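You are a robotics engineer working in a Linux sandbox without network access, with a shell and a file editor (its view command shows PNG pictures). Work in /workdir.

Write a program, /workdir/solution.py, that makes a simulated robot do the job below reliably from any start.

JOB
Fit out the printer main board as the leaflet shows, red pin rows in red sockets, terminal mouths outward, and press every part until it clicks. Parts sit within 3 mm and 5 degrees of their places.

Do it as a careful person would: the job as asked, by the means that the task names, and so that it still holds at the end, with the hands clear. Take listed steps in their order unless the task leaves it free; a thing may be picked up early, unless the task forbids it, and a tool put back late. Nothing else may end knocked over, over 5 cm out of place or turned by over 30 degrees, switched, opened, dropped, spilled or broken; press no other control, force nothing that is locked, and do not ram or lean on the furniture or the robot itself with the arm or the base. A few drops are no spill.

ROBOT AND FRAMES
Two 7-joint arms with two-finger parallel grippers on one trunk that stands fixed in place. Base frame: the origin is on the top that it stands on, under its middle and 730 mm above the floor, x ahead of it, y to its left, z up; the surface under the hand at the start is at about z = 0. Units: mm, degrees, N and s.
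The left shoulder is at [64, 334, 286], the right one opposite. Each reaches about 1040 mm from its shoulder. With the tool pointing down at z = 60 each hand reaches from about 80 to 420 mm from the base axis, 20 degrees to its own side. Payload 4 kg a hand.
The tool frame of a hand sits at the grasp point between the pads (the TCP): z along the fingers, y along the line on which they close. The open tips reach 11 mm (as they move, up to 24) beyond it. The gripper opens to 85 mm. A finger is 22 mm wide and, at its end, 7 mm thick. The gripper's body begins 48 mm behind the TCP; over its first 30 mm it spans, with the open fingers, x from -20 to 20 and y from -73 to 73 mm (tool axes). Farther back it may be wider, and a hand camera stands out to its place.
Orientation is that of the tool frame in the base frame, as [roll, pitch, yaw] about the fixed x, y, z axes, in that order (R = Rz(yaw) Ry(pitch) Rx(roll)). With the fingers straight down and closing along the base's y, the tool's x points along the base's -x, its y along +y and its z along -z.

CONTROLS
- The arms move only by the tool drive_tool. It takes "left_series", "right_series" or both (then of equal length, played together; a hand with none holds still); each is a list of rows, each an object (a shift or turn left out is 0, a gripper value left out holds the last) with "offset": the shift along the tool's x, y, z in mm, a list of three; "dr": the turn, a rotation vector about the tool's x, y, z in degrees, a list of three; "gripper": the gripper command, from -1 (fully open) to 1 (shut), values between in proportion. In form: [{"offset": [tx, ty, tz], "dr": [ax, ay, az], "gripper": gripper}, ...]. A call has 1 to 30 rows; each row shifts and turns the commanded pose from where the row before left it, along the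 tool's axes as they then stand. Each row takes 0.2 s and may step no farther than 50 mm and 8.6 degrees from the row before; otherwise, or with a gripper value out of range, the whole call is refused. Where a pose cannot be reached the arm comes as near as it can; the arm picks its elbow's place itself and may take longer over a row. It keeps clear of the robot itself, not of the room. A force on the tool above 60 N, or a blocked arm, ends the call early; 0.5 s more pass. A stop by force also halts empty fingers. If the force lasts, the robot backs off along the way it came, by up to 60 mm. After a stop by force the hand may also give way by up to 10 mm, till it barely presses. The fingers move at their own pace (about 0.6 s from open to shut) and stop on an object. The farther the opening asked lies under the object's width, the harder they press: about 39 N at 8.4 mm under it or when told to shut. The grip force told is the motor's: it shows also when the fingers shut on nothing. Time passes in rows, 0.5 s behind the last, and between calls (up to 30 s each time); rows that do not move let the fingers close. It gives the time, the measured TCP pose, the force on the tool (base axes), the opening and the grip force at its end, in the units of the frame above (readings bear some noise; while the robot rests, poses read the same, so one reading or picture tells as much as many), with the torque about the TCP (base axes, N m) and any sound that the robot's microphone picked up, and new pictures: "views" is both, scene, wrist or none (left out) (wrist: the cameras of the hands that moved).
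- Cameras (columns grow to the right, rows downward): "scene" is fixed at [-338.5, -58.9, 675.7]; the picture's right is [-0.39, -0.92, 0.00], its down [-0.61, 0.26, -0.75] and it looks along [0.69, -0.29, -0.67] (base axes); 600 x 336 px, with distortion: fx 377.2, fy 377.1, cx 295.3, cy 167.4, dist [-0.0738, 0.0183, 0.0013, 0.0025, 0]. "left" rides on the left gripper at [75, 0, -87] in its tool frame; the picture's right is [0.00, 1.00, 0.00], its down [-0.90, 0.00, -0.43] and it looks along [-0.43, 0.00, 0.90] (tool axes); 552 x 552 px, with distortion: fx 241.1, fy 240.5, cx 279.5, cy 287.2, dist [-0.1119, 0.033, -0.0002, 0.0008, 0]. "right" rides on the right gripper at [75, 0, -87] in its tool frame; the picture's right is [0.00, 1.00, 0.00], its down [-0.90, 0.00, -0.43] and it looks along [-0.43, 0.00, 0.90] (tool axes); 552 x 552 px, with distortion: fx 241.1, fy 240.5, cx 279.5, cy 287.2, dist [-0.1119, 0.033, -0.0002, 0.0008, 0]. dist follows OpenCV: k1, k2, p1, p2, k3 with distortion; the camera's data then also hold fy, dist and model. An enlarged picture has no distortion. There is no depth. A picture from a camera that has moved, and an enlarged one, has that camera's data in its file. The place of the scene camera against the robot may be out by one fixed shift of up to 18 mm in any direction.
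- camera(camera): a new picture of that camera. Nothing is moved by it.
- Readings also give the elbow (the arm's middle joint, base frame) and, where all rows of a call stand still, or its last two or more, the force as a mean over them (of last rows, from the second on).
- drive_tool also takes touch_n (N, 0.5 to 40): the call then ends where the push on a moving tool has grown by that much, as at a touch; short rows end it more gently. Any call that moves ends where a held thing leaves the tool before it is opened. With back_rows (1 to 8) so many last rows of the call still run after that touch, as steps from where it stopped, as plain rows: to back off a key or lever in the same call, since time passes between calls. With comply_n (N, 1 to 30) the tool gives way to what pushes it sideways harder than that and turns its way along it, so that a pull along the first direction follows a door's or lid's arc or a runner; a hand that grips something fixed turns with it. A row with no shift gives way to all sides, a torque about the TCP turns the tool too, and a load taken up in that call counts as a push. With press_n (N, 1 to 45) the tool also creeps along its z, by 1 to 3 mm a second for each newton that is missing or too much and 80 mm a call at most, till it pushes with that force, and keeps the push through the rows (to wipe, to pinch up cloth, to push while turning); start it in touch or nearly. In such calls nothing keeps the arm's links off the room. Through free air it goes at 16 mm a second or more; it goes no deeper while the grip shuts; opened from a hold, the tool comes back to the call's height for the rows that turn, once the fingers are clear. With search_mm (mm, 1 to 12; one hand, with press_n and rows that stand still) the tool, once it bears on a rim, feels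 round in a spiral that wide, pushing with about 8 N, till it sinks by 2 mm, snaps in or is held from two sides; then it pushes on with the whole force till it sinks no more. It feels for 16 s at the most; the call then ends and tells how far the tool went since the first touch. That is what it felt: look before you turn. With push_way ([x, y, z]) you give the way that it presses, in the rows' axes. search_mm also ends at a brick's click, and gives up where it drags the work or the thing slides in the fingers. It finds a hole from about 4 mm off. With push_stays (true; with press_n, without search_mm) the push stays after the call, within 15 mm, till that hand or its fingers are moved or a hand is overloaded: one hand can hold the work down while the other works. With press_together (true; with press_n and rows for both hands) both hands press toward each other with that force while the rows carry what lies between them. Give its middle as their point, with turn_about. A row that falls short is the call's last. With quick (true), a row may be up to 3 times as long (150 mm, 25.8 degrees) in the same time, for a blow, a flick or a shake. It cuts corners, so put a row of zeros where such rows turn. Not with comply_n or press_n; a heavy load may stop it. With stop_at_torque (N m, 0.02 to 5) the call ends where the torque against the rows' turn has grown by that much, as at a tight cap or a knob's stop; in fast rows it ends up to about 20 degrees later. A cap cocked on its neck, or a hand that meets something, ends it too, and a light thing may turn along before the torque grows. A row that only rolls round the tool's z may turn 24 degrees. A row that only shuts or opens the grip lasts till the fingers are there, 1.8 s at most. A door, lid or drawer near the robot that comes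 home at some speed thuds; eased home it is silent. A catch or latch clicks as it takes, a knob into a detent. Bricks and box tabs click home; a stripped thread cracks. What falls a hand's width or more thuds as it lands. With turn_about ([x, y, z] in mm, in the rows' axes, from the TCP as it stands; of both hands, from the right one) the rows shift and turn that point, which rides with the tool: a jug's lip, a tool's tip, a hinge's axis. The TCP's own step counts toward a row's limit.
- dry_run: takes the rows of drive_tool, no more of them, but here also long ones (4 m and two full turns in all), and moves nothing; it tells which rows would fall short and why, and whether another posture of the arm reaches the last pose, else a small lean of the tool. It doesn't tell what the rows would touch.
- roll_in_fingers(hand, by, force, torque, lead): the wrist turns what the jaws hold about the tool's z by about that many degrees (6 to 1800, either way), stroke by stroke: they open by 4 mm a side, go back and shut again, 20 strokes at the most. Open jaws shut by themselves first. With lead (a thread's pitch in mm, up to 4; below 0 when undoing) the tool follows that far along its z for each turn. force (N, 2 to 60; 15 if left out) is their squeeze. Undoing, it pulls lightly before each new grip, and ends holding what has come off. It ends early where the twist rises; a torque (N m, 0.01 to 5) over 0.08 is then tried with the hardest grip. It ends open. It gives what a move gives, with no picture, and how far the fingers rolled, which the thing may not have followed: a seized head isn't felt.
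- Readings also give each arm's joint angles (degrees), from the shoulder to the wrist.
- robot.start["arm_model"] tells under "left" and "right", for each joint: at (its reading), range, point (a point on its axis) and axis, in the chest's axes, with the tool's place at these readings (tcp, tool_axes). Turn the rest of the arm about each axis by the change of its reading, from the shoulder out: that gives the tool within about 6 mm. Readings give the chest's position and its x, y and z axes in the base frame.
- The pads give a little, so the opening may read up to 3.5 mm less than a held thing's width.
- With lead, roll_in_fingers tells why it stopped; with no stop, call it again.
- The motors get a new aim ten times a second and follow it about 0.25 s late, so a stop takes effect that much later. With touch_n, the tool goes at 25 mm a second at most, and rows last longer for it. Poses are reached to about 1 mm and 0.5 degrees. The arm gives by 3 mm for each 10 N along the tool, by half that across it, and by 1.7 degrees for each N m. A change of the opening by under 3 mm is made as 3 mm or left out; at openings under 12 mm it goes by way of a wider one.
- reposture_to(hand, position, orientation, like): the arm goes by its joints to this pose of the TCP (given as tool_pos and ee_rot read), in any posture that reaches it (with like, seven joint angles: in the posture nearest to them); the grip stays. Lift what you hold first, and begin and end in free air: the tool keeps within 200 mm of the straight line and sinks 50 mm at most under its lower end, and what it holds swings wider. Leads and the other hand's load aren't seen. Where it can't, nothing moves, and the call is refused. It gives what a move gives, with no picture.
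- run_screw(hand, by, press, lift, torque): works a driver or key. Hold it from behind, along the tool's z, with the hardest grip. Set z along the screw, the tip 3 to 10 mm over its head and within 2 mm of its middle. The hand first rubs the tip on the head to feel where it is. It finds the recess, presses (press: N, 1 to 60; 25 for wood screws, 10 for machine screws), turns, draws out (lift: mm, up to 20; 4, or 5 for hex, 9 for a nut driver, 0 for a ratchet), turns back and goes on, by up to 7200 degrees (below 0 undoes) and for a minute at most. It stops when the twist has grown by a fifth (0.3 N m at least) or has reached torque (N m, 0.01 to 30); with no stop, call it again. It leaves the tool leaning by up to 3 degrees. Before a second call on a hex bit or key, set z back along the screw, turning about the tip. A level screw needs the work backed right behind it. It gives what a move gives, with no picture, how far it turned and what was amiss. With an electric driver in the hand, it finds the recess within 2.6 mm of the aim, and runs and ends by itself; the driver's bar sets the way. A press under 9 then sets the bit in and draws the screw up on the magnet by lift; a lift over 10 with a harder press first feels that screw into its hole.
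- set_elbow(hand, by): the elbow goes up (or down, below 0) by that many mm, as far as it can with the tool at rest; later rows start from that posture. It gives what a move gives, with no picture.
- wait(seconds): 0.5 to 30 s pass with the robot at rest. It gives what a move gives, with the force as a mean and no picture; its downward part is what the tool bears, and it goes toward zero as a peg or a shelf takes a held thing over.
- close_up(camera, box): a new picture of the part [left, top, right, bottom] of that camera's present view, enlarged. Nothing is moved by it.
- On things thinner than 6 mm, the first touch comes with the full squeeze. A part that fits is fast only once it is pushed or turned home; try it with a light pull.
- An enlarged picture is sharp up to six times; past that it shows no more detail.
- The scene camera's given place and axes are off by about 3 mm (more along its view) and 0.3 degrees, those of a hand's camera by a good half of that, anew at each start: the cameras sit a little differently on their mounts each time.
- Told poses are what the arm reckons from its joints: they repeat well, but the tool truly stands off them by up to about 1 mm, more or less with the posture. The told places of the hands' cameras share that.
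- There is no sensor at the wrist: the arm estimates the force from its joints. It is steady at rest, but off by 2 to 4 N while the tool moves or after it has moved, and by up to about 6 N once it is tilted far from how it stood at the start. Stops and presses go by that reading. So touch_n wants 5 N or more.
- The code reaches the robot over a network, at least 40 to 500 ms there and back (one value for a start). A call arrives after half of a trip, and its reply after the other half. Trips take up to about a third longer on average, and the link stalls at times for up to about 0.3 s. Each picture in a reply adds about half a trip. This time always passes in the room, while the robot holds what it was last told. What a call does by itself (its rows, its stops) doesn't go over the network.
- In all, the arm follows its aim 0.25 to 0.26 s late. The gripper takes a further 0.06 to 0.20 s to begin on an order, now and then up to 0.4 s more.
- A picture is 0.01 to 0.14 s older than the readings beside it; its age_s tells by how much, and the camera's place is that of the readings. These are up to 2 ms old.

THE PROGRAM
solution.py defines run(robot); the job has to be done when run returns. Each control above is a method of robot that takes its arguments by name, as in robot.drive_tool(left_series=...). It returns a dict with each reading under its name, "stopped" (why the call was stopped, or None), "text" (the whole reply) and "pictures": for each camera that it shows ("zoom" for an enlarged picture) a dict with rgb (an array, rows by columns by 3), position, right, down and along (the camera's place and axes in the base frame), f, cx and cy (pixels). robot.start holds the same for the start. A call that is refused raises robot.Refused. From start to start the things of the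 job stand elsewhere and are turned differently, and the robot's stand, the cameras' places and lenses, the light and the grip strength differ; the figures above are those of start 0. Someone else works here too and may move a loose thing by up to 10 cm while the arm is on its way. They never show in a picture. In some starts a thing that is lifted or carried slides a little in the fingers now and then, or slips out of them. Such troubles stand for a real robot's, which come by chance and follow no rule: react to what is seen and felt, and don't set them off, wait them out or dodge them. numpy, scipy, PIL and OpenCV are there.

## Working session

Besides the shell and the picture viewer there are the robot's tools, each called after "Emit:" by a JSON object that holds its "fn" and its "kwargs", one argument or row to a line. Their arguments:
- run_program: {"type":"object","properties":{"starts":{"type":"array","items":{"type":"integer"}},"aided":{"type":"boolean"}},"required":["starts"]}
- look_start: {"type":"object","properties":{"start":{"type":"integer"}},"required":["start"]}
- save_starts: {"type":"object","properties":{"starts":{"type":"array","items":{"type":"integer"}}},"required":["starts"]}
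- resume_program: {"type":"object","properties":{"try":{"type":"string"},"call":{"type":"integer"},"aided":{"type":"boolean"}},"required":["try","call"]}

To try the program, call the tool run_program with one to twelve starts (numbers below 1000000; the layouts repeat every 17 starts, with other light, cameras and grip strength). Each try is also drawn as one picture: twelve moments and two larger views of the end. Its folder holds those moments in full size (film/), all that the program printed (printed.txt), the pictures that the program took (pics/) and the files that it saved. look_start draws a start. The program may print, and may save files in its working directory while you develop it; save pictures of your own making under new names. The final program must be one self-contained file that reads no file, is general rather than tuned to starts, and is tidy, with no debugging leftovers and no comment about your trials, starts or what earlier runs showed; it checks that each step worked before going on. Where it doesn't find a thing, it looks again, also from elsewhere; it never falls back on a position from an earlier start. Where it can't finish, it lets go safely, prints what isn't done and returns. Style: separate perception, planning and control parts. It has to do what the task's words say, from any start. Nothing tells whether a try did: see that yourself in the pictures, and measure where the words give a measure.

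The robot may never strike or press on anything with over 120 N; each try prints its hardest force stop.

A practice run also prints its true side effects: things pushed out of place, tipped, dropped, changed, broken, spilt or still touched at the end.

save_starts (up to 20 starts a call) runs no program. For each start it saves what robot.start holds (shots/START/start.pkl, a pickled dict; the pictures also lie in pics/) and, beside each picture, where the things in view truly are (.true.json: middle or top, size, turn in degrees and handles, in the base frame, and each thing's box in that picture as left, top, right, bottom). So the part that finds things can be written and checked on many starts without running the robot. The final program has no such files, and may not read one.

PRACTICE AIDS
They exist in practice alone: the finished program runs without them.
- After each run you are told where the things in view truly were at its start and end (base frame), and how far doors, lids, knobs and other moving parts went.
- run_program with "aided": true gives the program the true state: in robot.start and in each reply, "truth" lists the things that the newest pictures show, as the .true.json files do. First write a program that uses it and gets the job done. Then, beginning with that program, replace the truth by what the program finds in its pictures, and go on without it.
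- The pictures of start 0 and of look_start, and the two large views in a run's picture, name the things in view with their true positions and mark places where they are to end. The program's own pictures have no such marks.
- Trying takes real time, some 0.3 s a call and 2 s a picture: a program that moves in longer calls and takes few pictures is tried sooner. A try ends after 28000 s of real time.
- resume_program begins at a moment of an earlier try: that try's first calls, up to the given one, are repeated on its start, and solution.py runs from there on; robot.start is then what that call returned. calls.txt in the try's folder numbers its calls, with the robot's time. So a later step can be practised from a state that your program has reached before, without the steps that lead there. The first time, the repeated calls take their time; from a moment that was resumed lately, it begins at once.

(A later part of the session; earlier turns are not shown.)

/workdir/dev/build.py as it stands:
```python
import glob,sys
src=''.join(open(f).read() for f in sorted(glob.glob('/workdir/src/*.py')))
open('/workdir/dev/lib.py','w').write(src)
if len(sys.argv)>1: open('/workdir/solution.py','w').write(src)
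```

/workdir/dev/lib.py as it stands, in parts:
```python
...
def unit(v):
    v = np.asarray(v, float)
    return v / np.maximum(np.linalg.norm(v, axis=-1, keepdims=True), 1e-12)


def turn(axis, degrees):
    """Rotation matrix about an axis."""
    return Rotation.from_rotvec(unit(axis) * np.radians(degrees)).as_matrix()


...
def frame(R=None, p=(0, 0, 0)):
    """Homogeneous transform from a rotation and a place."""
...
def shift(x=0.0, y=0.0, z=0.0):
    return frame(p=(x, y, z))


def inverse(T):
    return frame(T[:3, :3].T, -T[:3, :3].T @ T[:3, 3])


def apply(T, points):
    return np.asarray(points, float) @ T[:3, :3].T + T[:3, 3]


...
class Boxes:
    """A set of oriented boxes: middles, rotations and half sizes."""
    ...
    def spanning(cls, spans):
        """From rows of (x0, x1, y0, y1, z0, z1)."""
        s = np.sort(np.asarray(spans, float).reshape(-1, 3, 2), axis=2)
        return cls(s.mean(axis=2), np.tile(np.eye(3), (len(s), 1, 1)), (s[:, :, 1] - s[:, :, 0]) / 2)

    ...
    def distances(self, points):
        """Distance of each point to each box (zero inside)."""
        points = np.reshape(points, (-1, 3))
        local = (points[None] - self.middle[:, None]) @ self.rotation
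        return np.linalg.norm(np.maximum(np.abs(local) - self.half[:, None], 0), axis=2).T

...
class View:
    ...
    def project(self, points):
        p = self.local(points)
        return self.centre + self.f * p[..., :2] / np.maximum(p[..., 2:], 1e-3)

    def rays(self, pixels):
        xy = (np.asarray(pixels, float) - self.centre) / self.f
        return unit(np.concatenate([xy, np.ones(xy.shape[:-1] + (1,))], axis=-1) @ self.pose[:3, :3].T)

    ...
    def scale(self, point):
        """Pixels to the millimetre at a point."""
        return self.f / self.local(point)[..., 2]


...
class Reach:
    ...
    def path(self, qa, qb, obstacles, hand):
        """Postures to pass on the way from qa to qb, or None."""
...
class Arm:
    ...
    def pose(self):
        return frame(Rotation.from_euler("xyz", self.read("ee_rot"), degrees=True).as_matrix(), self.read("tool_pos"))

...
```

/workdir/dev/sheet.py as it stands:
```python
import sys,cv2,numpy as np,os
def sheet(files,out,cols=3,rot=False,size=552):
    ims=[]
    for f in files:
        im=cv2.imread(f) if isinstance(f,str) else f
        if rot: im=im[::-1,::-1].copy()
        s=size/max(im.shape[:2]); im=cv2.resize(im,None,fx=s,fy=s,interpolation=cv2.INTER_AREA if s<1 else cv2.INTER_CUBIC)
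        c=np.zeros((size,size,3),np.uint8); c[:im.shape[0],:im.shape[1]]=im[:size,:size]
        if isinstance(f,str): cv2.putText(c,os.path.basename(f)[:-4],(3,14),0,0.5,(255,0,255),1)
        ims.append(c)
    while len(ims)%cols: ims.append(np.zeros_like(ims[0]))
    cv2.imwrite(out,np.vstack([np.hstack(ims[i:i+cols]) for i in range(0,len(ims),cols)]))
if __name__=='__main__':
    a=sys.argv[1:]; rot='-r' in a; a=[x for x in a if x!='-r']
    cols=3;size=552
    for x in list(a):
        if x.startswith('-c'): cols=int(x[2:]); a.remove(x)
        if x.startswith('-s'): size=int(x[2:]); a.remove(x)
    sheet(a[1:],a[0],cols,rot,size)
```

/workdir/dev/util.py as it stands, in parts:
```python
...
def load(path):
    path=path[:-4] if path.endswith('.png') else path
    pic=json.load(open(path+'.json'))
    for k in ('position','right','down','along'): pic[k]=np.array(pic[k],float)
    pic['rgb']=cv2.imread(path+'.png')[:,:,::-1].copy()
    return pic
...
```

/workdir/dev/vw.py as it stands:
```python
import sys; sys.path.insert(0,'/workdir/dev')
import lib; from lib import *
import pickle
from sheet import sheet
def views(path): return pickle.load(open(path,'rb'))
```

View /workdir/v/a.png

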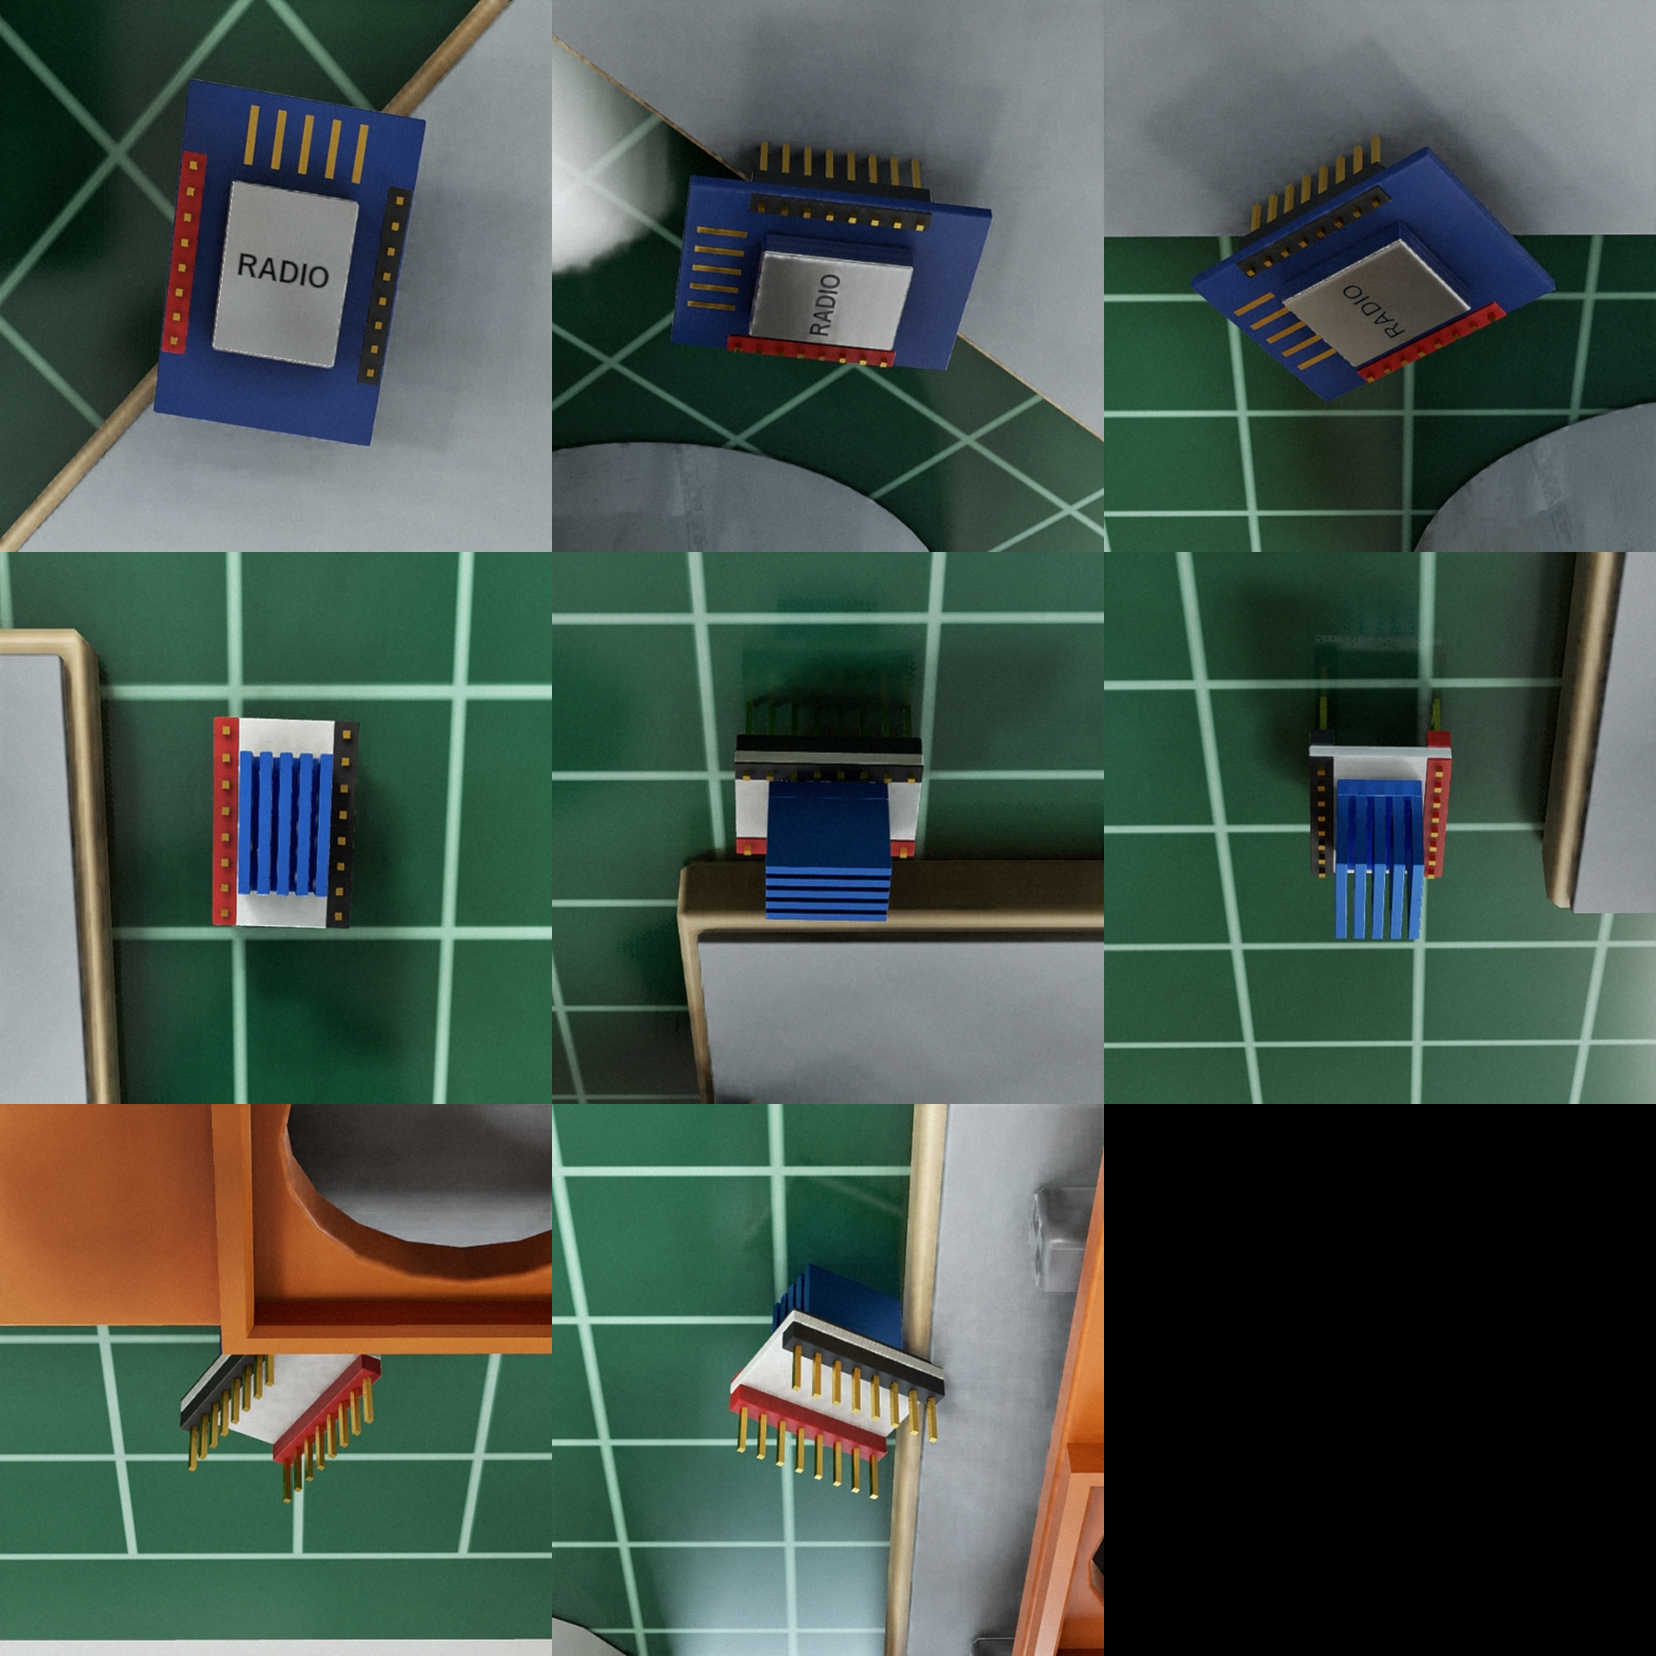

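View /workdir/v/b.png

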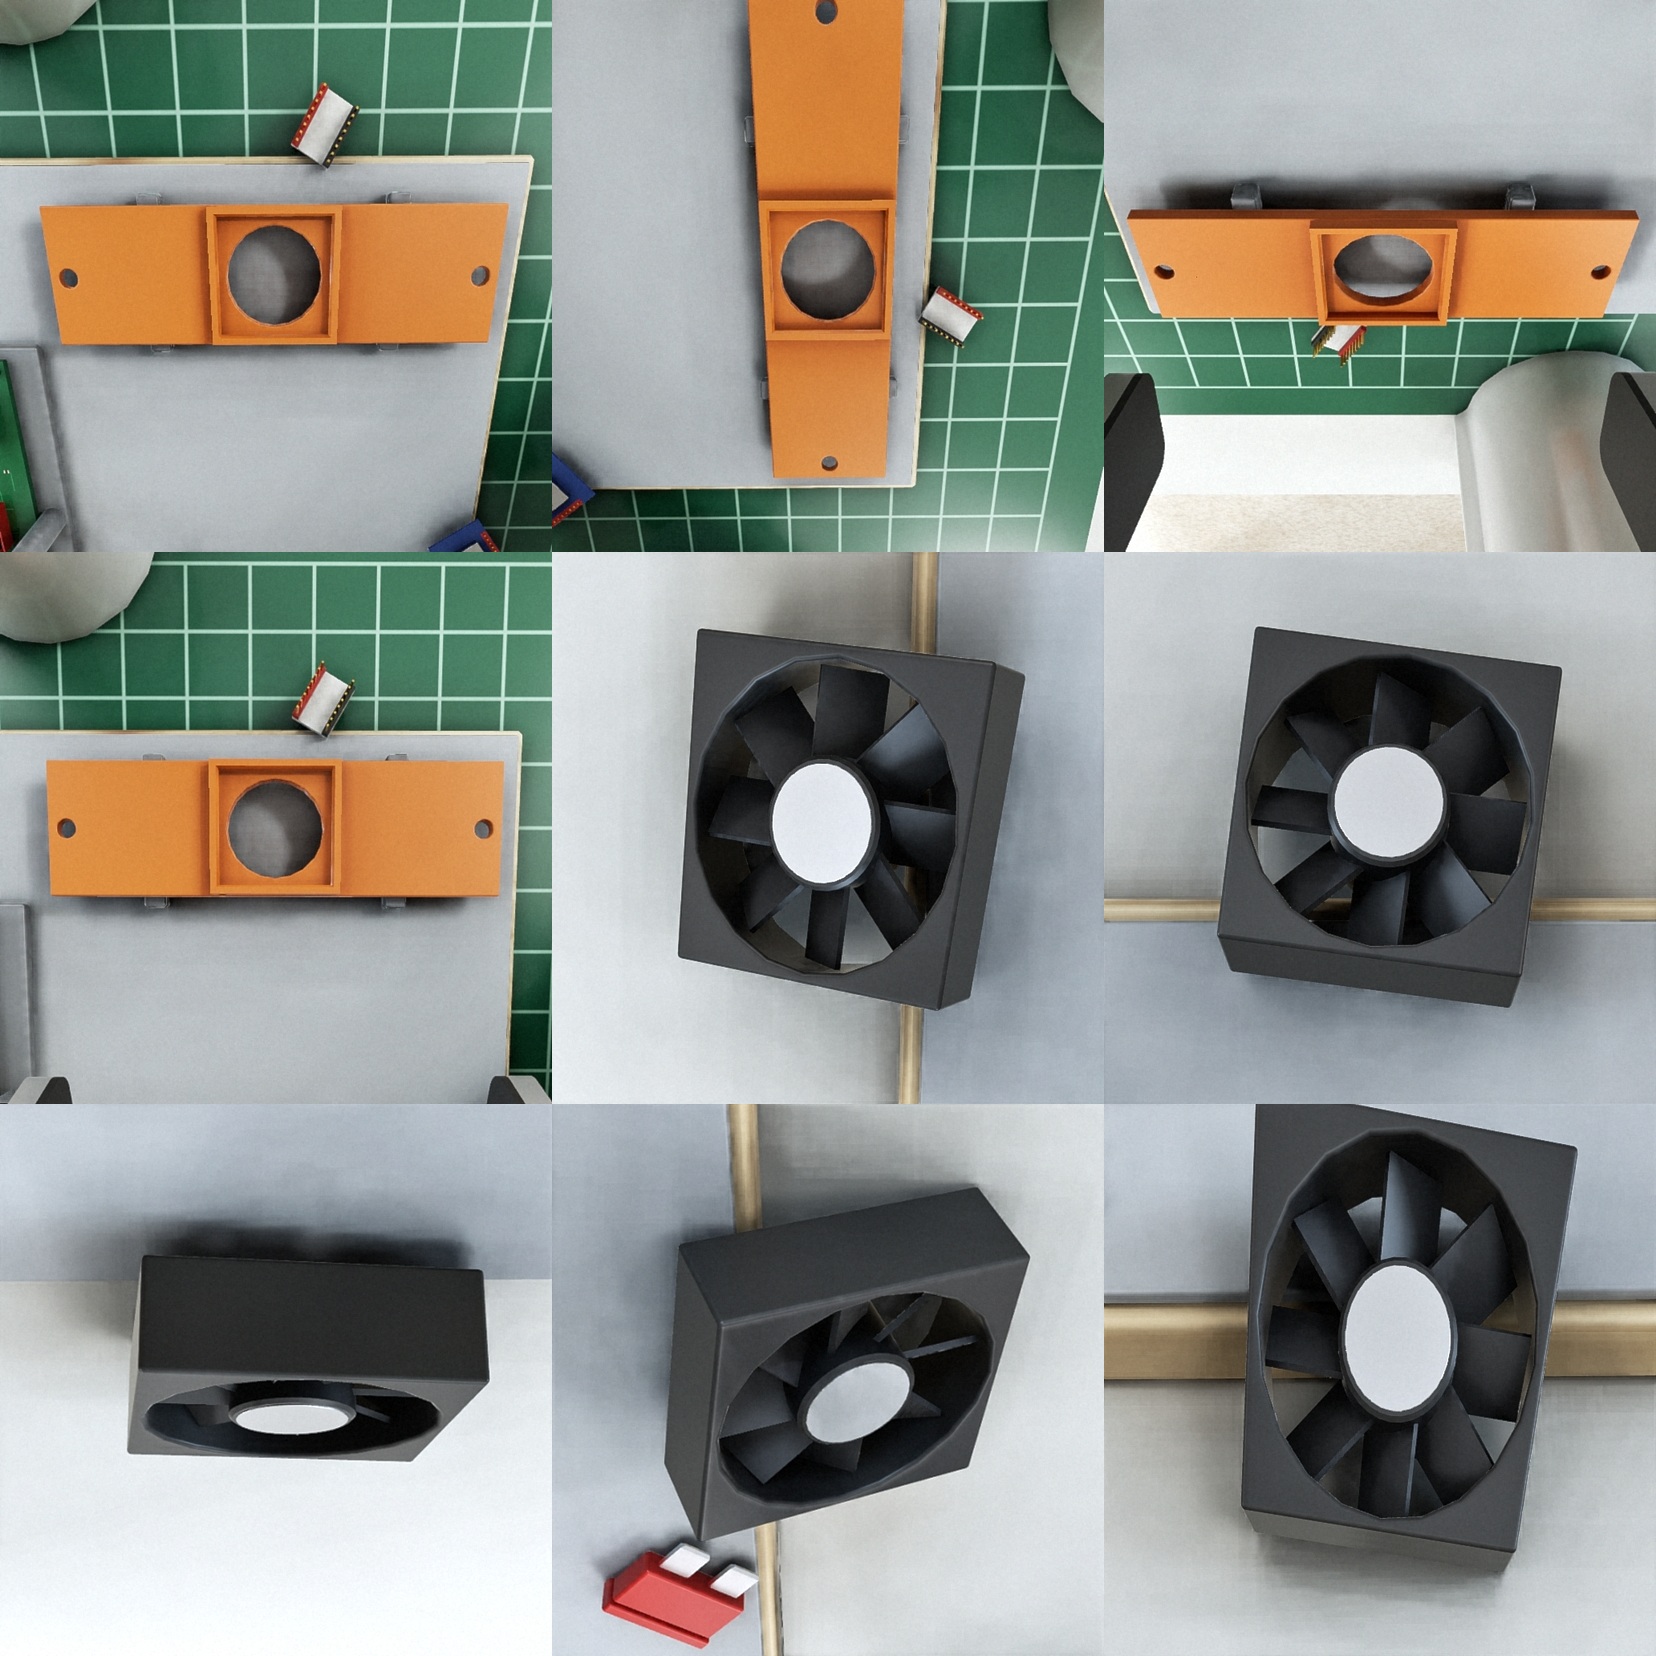

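```bash
cd /workdir; python3 - <<'E'
import sys; sys.path.insert(0,'/workdir/dev')
from vw import *
V=views('runs/009_start0/views.pkl')
g=lambda *a:[v.rgb[:,:,::-1].copy() for t,h,v in V if t in a]
sheet(g('stand')[:3]+g('green')+g('leaflet')[:1]+g('fingers')[2:],'v/a.png',3)
E
ls runs/006_start0/pics | head -80 | tr '\n' ' '
```

```text
000_left.json 000_left.png 000_right.json 000_right.png 000_scene.json 000_scene.png 003_zoom.json 003_zoom.png 006_zoom.json 006_zoom.png 008_zoom.json 008_zoom.png 010_zoom.json 010_zoom.png 013_zoom.json 013_zoom.png 015_zoom.json 015_zoom.png 017_zoom.json 017_zoom.png 020_zoom.json 020_zoom.png 022_zoom.json 022_zoom.png 025_zoom.json 025_zoom.png 028_zoom.json 028_zoom.png 031_zoom.json 031_zoom.png 033_zoom.json 033_zoom.png 037_zoom.json 037_zoom.png 039_zoom.json 039_zoom.png 042_zoom.json 042_zoom.png 045_zoom.json 045_zoom.png 048_zoom.json 048_zoom.png 050_zoom.json 050_zoom.png 052_zoom.json 052_zoom.png 055_zoom.json 055_zoom.png 057_zoom.json 057_zoom.png 059_zoom.json 059_zoom.png 062_zoom.json 062_zoom.png 
```

View /workdir/v/a.png

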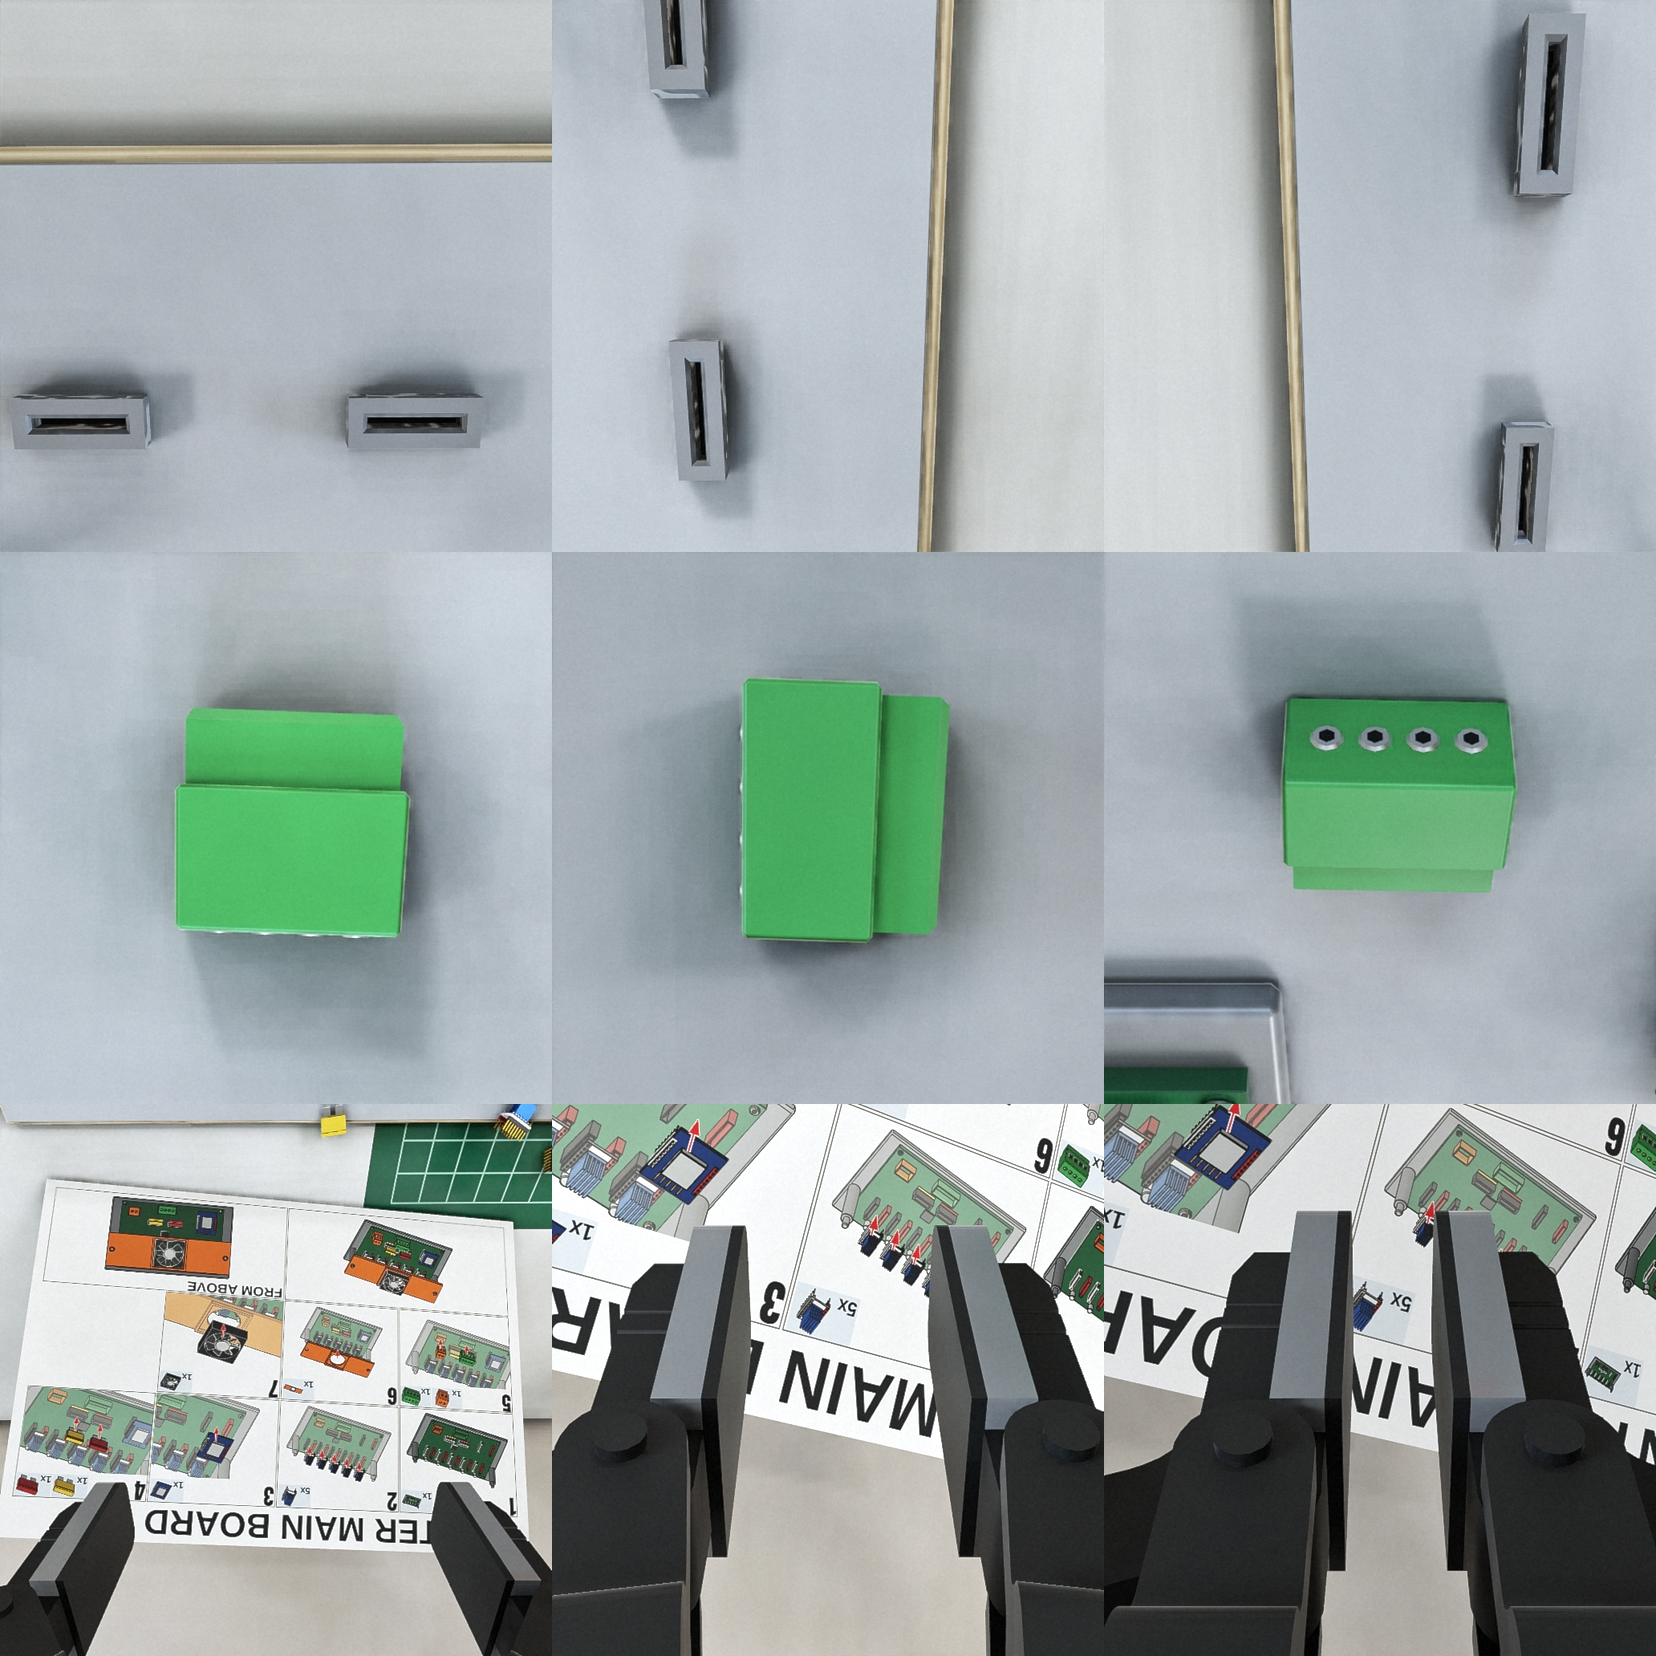

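```bash
cd /workdir; cat >> dev/vw.py <<'E'
np.set_printoptions(precision=2,suppress=True,linewidth=170)
def vrect(v,T,z,ar,br,res,grid=10,axes=(0,1,2)):
    a=np.arange(ar[0],ar[1],res);b=np.arange(br[1],br[0],-res)
    aa,bb=np.meshgrid(a,b); P=np.zeros(aa.shape+(3,)); P[...,axes[0]]=aa;P[...,axes[1]]=bb;P[...,axes[2]]=z
    uv=v.project(apply(T,P)).astype(np.float32)
    im=cv2.remap(v.rgb[:,:,::-1].copy(),uv[...,0],uv[...,1],cv2.INTER_CUBIC)
    im=(255*(im/255.)**0.75).astype(np.uint8)
    if grid:
        o=im.copy()
        for x in np.arange(np.ceil(ar[0]/grid)*grid,ar[1],grid):
            c=int(round((x-ar[0])/res)); cv2.line(o,(c,0),(c,im.shape[0]),(255,0,255),1)
        for y in np.arange(np.ceil(br[0]/grid)*grid,br[1],grid):
            c=int(round((br[1]-y)/res)); cv2.line(o,(0,c),(im.shape[1],c),(255,0,255),1)
        im=cv2.addWeighted(im,0.65,o,0.35,0)
        for x in np.arange(np.ceil(ar[0]/grid)*grid,ar[1],grid):
            cv2.putText(im,'%g'%x,(int((x-ar[0])/res)-8,10),0,0.35,(0,0,255),1)
        for y in np.arange(np.ceil(br[0]/grid)*grid,br[1],grid):
            cv2.putText(im,'%g'%y,(0,int((br[1]-y)/res)+4),0,0.35,(0,0,255),1)
    return im
def tri(obs):
    A=np.zeros((3,3));b=np.zeros(3)
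    for v,px in obs:
        d=v.rays(np.array(px,float)); M=np.eye(3)-np.outer(d,d); A+=M;b+=M@v.eye
    P=np.linalg.solve(A,b)
    return P,[np.round(v.project(P)-px,1).tolist() for v,px in obs]
E
python3 - <<'E'
import sys; sys.path.insert(0,'/workdir/dev')
from vw import *
V=views('runs/009_start0/views.pkl')
B=[v for t,h,v in V if t=='board']
s=pickle.load(open('shots/0/start.pkl','rb'))
import json
for t in json.load(open([f for f in __import__('glob').glob('shots/0/pics/*scene.true.json')][0])): print(t) if isinstance(t,dict) else print(t)
T=frame(turn(Z,-45),(263,-249,12))
def o(i,x,y): return (B[i],(x-552*(i%3),y-552*(i//3)))
def show(n,*a):
    P,r=tri([o(*k) for k in a]); print(n,apply(inverse(T),P),r)
show('pcb FL',(0,124,53),(1,1036,126),(2,1500,447),(4,656,634),(5,1506,1012))
show('pcb BL',(0,434,53),(1,1003,402),(2,1258,447),(3,47,696),(4,1007,634),(5,1251,1012))
show('pcb FR',(0,161,446),(1,620,127),(2,1531,50),(4,718,937),(5,1506,648))
show('post L top',(1,1066,376),(2,1310,509),(4,938,710),(5,1299,988))
show('post R top',(0,346,511),(1,594,378),(4,895,1031))
show('green FR',(0,153,338),(1,762,135),(2,1476,212),(3,334,915),(5,1505,758))
show('orange FR',(0,176,435),(1,644,156),(2,1505,81),(5,1487,650))
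show('cap 1',(0,412,126),(1,953,394),(2,1266,404),(3,115,728),(4,980,716),(5,1262,950))
show('red1 BL',(0,390,97),(1,981,375),(2,1288,424),(5,1283,977))
cv2.imwrite('v/a.png',np.vstack([vrect(B[1],T,11,(-90,90),(-60,60),0.15),vrect(B[1],T,19.5,(-90,90),(-60,60),0.15)]))
E
```

```text
time_s
things
pcb FL [-70.13 -48.44   8.82] [[-0.4, -1.1], [0.5, -0.5], [-3.2, -1.8], [-3.0, 4.2], [0.3, 2.9]]
pcb BL [-69.94  49.76   8.93] [[-1.4, -0.2], [-1.2, 0.4], [1.5, -1.6], [-2.6, 0.1], [2.1, 3.5], [-0.1, 2.7]]
pcb FR [ 67.82 -47.87  10.33] [[-0.7, 1.0], [-0.8, 2.4], [-0.0, 1.6], [-1.0, -0.6], [-0.1, 0.4]]
post L top [-75.91  24.63  51.11] [[-2.9, 0.8], [0.9, 1.9], [-0.5, -0.5], [-0.4, 0.4]]
post R top [74.87 24.86 49.84] [[-0.3, 0.4], [0.3, 0.9], [-0.5, -0.4]]
green FR [ 20.25 -42.39  18.3 ] [[7.9, 1.0], [0.2, 11.9], [29.3, 2.6], [-1.1, -2.1], [-8.6, -0.7]]
orange FR [ 59.   -39.41  17.93] [[0.6, -0.0], [-0.8, 1.7], [1.3, 0.5], [0.9, 0.8]]
cap 1 [-48.77  43.75  16.22] [[0.0, 1.0], [0.5, 1.0], [1.1, 0.1], [0.1, -0.5], [-0.6, 0.6], [-0.2, 0.7]]
red1 BL [-57.93  36.19  15.15] [[0.3, -2.5], [-2.3, 0.2], [0.4, 0.6], [-0.0, -0.3]]
```

View /workdir/v/a.png

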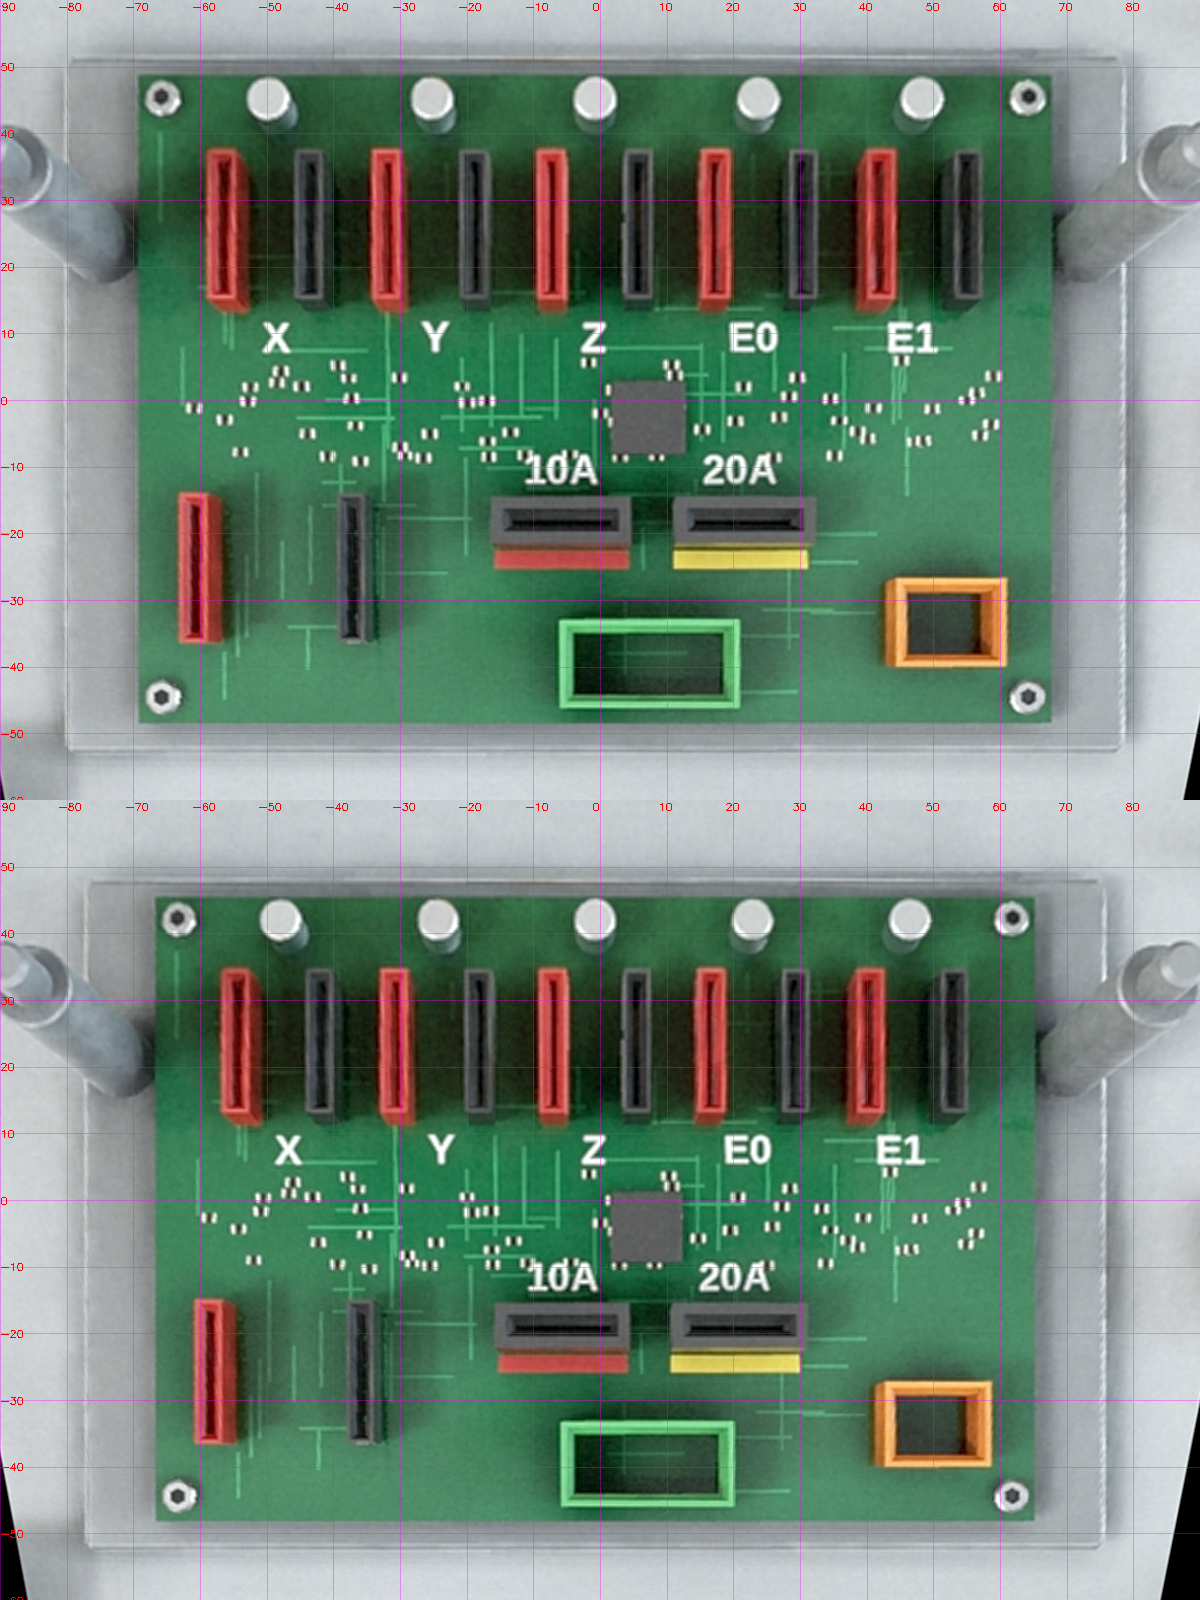

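```bash
cd /workdir; cat > src/07_shape.py <<'E'
class Shape:
    """A rigid thing made of coloured boxes, with sample points on its edges and faces.

    A piece is (colour, x0, x1, y0, y1, z0, z1); the edges of vague pieces are not looked for.
    """

    def __init__(self, sharp, vague=(), spacing=1.0):
        pieces = list(sharp) + list(vague)
        self.colours = np.array([piece[0] for piece in pieces])
        self.boxes = Boxes.spanning([piece[1:] for piece in pieces])
        corners = self.boxes.corners()
        self.low, self.high = corners.min(axis=0), corners.max(axis=0)
        self.middle = (self.low + self.high) / 2
        self.radius = float(np.linalg.norm(corners - self.middle, axis=1).max())
        self.spacing = spacing
        self.sample_edges(len(sharp))

    def colour_at(self, points):
        """The colour of the piece that holds each point, or OPEN."""
        inside = self.boxes.distances(points) == 0
        return np.where(inside.any(axis=1), self.colours[inside.argmax(axis=1)], OPEN)

    def sample_edges(self, count):
        rows = []
        for box, axis, b, c in itertools.product(range(count), range(3), (-1, 1), (-1, 1)):
            n = int(round(2 * self.boxes.half[box, axis] / self.spacing))
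            rows += [(box, axis, *np.roll([(2 * i + 1) / n - 1, b, c], axis)) for i in range(n)]
        rows = np.array(rows)
        box, axis = rows[:, 0].astype(int), rows[:, 1].astype(int)
        points = self.boxes.middle[box] + rows[:, 2:] * self.boxes.half[box]
        around = np.stack([b * np.eye(3)[(axis + 1) % 3] + c * np.eye(3)[(axis + 2) % 3]
                           for b, c in ((1, 1), (1, -1), (-1, -1), (-1, 1))], axis=1)
        seen = self.colour_at(points[:, None] + 0.004 * around).reshape(-1, 4)
        free = seen == OPEN
        one_colour = np.where(free, 99, seen).min(axis=1) == seen.max(axis=1)
        real = free.any(axis=1) & ~((free.sum(axis=1) == 2) & one_colour)
        self.edge_points, self.edge_ways = points[real], np.eye(3)[axis[real]]
        self.edge_probes = (points + 0.03 * unit((around * free[..., None]).sum(axis=1)))[real]
        self.edge_source = rows[real]

    def first_hits(self, eye, directions):
        """Range and colour of what rays from the eye meet, all in the shape's frame."""
        entries = self.boxes.entries(eye, directions)
        ranges = entries.min(axis=1)
        return ranges, np.where(np.isfinite(ranges), self.colours[entries.argmin(axis=1)], OPEN)


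E
cat > dev/dims.py <<'E'
import sys; sys.path.insert(0,'/workdir/dev')
from vw import *
from scipy.optimize import least_squares
OPEN=-1
def twist(x,c=np.zeros(3)):
    R=Rotation.from_rotvec(np.radians(x[3:6])).as_matrix(); return frame(R,x[:3]+c-R@c)
def visible(S,T,v,block=True):
    Ti=inverse(T); eye=apply(Ti,v.eye)
    P=apply(T,S.edge_points); uv=v.project(P); tg=v.project(P+0.1*S.edge_ways@T[:3,:3].T)-uv
    L=np.linalg.norm(tg,axis=1)/(0.1*v.scale(P)); n=unit(tg)[:,::-1]*[1,-1]
    d=S.edge_probes-eye; dist=np.linalg.norm(d,axis=1)
    ok=v.inside(uv,8)&(L>0.25)&(S.first_hits(eye,d/dist[:,None])[0]>dist)
    if block: ok&=v.fingers.entries(v.eye,unit(P-v.eye)).min(axis=1)>dist
    i=np.nonzero(ok)[0]
    a=S.first_hits(eye,v.rays(uv[i]-n[i])@T[:3,:3])[1]; b=S.first_hits(eye,v.rays(uv[i]+n[i])@T[:3,:3])[1]
    return i,uv[i],n[i],a,b
def search(v,uv,n,reach):
    if not hasattr(v,'sm'): v.sm=cv2.GaussianBlur(v.rgb.astype(np.float32),(0,0),0.7)
    s=np.arange(-np.ceil(reach)-1.5,np.ceil(reach)+1.6,0.5); t=n[:,::-1]*[1,-1]; pr=0
    for k in(-1.5,0,1.5):
        q=(uv[:,None]+k*t[:,None]+s[:,None]*n[:,None]).astype(np.float32)
        pr=pr+cv2.remap(v.sm,q[...,0],q[...,1],cv2.INTER_CUBIC,borderMode=cv2.BORDER_REPLICATE)/3
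    g=np.linalg.norm(pr[:,4:]-pr[:,:-4],axis=2); s=s[2:-2]
    pk=(g[:,1:-1]>=g[:,2:])&(g[:,1:-1]>g[:,:-2])&(g[:,1:-1]>9)
    sc=pk*np.sqrt(g[:,1:-1])*np.exp(-(s[1:-1]/reach)**2)
    j=sc.argmax(1)+1; r=np.arange(len(j)); a,b,c=g[r,j-1],g[r,j],g[r,j+1]
    return s[j]+0.25*(a-c)/np.minimum(a-2*b+c,-1e-6),sc.max(1)>0
def draw(S,T,v,zoom=1,block=True):
    i,uv,n,a,b=visible(S,T,v,block)
    im=cv2.resize((255*(v.rgb[:,:,::-1]/255.)**0.75).astype(np.uint8),None,fx=zoom,fy=zoom,interpolation=cv2.INTER_CUBIC)
    for p in (uv+0.5)*zoom-0.5: cv2.circle(im,tuple(np.round(p*16).astype(int)),12,(255,0,255),-1,cv2.LINE_AA,4)
    return im
def solve(fn,par,free,groups,reaches,spacing=1.0,mount=False,sig=0.3,block=True,verbose=True,fixpose=False):
    """groups: list of [pose, views]; pictures get their own small pose error"""
    par=dict(par); allv=[(g,v) for g,(T,vs) in enumerate(groups) for v in vs]
    E=np.zeros(6); N=np.zeros((len(allv),6)); poses=[g[0] for g in groups]
    def cam(k,E,N): return allv[k][1].base@twist(E)@twist(N[k],np.array([0,0,150.]))
    for g,v in allv:
        if not hasattr(v,'base'): v.base=v.pose.copy()
    for reach in reaches:
        sh,va=fn(**par); S=Shape(sh,va,spacing); obs=[]
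        for k,(g,v) in enumerate(allv):
            v.pose=cam(k,E,N); v.eye=v.pose[:3,3]
            i,uv,n,a,b=visible(S,poses[g],v,block); sc=v.scale(apply(poses[g],S.middle))
            if not len(i): obs.append(None); continue
            d,ok=search(v,uv,n,max(reach*sc,1.5))
            obs.append((i[ok],(uv+d[:,None]*n)[ok],n[ok],np.where(a!=b,1,0.5)[ok],max(reach*sc/3,0.5)))
        src=S.edge_source; box=src[:,0].astype(int); nf=len(free); ng=len(groups)
        def unpack(x): return {**par,**dict(zip(free,x[:nf]))},[poses[g]@twist(x[nf+6*g:nf+6*g+6]*(not fixpose),S.middle) for g in range(ng)],x[nf+6*ng:nf+6*ng+6]*mount,x[nf+6*ng+6:].reshape(-1,6)
        def res(x,raw=False):
            p,Ts,e,nn=unpack(x); B=Boxes.spanning([q[1:] for q in fn(**p)[0]]); pts=B.middle[box]+src[:,2:]*B.half[box]; out=[]
            for k,(g,v) in enumerate(allv):
                if obs[k] is None: continue
                i,q,n,w,c=obs[k]; L=apply(inverse(cam(k,e,nn))@Ts[g],pts[i]); r=((v.centre+v.f*L[:,:2]/L[:,2:]-q)*n).sum(1)
                out.append(r if raw else np.sign(r)*c*np.sqrt(np.log1p((r/c)**2))*w/0.5*np.sqrt(40/max(len(r),40)))
            if raw: return out
            return np.concatenate(out+[(nn/[sig,sig,sig,sig/3,sig/3,sig/3]).ravel(),e/[2,2,2,.3,.3,.3],(x[:nf]-x0[:nf])/1.0,x[nf:nf+6*ng]/20])
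        x0=np.concatenate([[par[k] for k in free],np.zeros(6*ng),E,N.ravel()])
        r=least_squares(res,x0,max_nfev=8)
        med=[float(np.median(np.abs(o)).round(2)) for o in res(r.x,True)]
        par,poses,E,N=unpack(r.x)
    for k,(g,v) in enumerate(allv): v.pose=cam(k,E,N); v.eye=v.pose[:3,3]
    sd=np.sqrt(np.diag(np.linalg.inv(r.jac.T@r.jac)))
    if verbose:
        print(' '.join('%s=%.2f(%.2f)'%(k,par[k],s) for k,s in zip(free,sd))); print('med px',med)
        if mount: print('mount',E,'sd',sd[nf+6*ng:nf+6*ng+6])
        for T in poses: print('pose',T[:3,3],Rotation.from_matrix(T[:3,:3]).as_euler('xyz',degrees=True))
    return par,poses,E,N,Shape(*fn(**par),spacing)
E
cat > src/02_colours.py <<'E'
OPEN = -1
RED, ORANGE, YELLOW, GOLD, LIME, GREEN, BLUE, NAVY, BLACK, GREY, WHITE = range(11)


E
python3 dev/build.py; cat > dev/m_board.py <<'E'
from dims import *
def rim(c,x,y,a,b,z0,z1): return [(c,x-a/2,x+a/2,y-b/2,y+b/2,z0,z1)]
def board(L=140,W=100,zp=8,tp=1.6,dy=25,pitch=24,row=12.7,sw=4,sl=21.3,zs=16.5,rx=-48,ry=-25,rrow=22.86,f1=-5,f2=22,fy=-18,fl=20.5,fw=7,zf=16.5,gx=8,gy=-39,gl=26,gw=13,ox=52,oy=-33,ol=17,ow=13,zt=17,zb=4,BL=164,BW=108,dx=0,ys=-23.5,lst=20,wst=3):
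    p=[(GREEN,-L/2,L/2,-W/2,W/2,zp-tp,zp)]
    for i in range(5): p+=rim(RED,dx+(i-2)*pitch-row/2,dy,sw,sl,zp,zs)+rim(BLACK,dx+(i-2)*pitch+row/2,dy,sw,sl,zp,zs)
    p+=rim(RED,rx-rrow/2,ry,sw,sl,zp,zs)+rim(BLACK,rx+rrow/2,ry,sw,sl,zp,zs)
    p+=rim(BLACK,f1,fy,fl,fw,zp,zf)+rim(BLACK,f2,fy,fl,fw,zp,zf)+rim(LIME,gx,gy,gl,gw,zp,zt)+rim(ORANGE,ox,oy,ol,ow,zp,zt)
    p+=rim(RED,f1,ys,lst,wst,zp,zp+0.1)+rim(YELLOW,f2,ys,lst,wst,zp,zp+0.1)
    p+=[(GREY,-BL/2,BL/2,-BW/2,BW/2,0,zb)]
    return p,[(GREY,s*76-5.5,s*76+5.5,19.5,30.5,zb,53) for s in(-1,1)]
import inspect
def defaults(fn): return {k:v.default for k,v in inspect.signature(fn).parameters.items()}
if __name__=='__main__':
    V=views('runs/009_start0/views.pkl'); B=[v for t,h,v in V if t.startswith('board')]
    T=frame(turn(Z,-45),(263,-249,12))@shift(-0.7,0,0); par=defaults(board)
    par,(T,),E,N,S=solve(board,par,[],[[T,B]],[2,1.5,1],2.0,True)
    par,(T,),E,N,S=solve(board,par,[k for k in par if k not in('BL','BW')],[[T,B]],[1.2,1,.7,.5,.4],2.0,True)
    print(N)
    pickle.dump((par,T,E),open('dev/board.pkl','wb'))
    sheet([draw(S,T,B[i],1.5) for i in(1,5,7,9)],'v/a.png',2,size=828)
E
cd /workdir; time python3 dev/m_board.py
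```

```text
med px [0.66, 0.74, 0.61, 0.87, 0.81, 0.76, 0.73, 0.66, 1.0, 0.96]
mount [ 0.06  1.21 -1.15  0.16  0.02 -0.09] sd [0.28 0.34 0.5  0.06 0.08 0.11]
pose [ 262.95 -248.2    12.84] [  2.99  -0.07 -44.9 ]
L=138.43(0.14) W=98.40(0.06) zp=7.48(0.31) tp=0.52(0.23) dy=24.17(0.04) pitch=24.10(0.03) row=12.76(0.02) sw=4.12(0.02) sl=21.79(0.05) zs=15.85(0.32) rx=-47.23(0.09) ry=-26.11(0.10) rrow=22.97(0.13) f1=-5.03(0.09) f2=22.11(0.09) fy=-19.53(0.06) fl=20.58(0.08) fw=7.82(0.07) zf=15.35(0.38) gx=8.02(0.09) gy=-40.13(0.04) gl=26.36(0.09) gw=12.97(0.05) ox=52.25(0.12) oy=-34.12(0.07) ol=16.09(0.20) ow=13.01(0.12) zt=15.54(0.37) zb=2.73(0.35) dx=-0.01(0.06) ys=-24.33(0.45) lst=20.28(0.10) wst=2.74(0.89)
med px [0.24, 0.27, 0.29, 0.35, 0.33, 0.32, 0.17, 0.13, 0.21, 0.1]
mount [-0.25  1.16 -1.98  0.03  0.06  0.05] sd [0.27 0.33 0.55 0.06 0.08 0.11]
pose [ 263.09 -247.89   15.74] [  0.43   0.1  -44.99]
[[ 0.12  0.01 -0.01  0.    0.02 -0.01]
 [-0.11  0.11 -0.13 -0.02 -0.01 -0.02]
 [ 0.18 -0.07  0.   -0.01  0.04  0.03]
 [ 0.02 -0.06 -0.07  0.03  0.02 -0.01]
 [ 0.03  0.1  -0.08 -0.02  0.01  0.03]
 [-0.05  0.09 -0.02  0.04 -0.02  0.  ]
 [-0.01 -0.01  0.01 -0.   -0.03 -0.02]
 [ 0.17  0.19  0.18 -0.02  0.03  0.02]
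 [-0.21 -0.1  -0.    0.02 -0.04 -0.01]
 [-0.15 -0.23  0.07  0.   -0.01 -0.01]]
real	0m19.991s
user	0m31.772s
sys	0m0.438s
```

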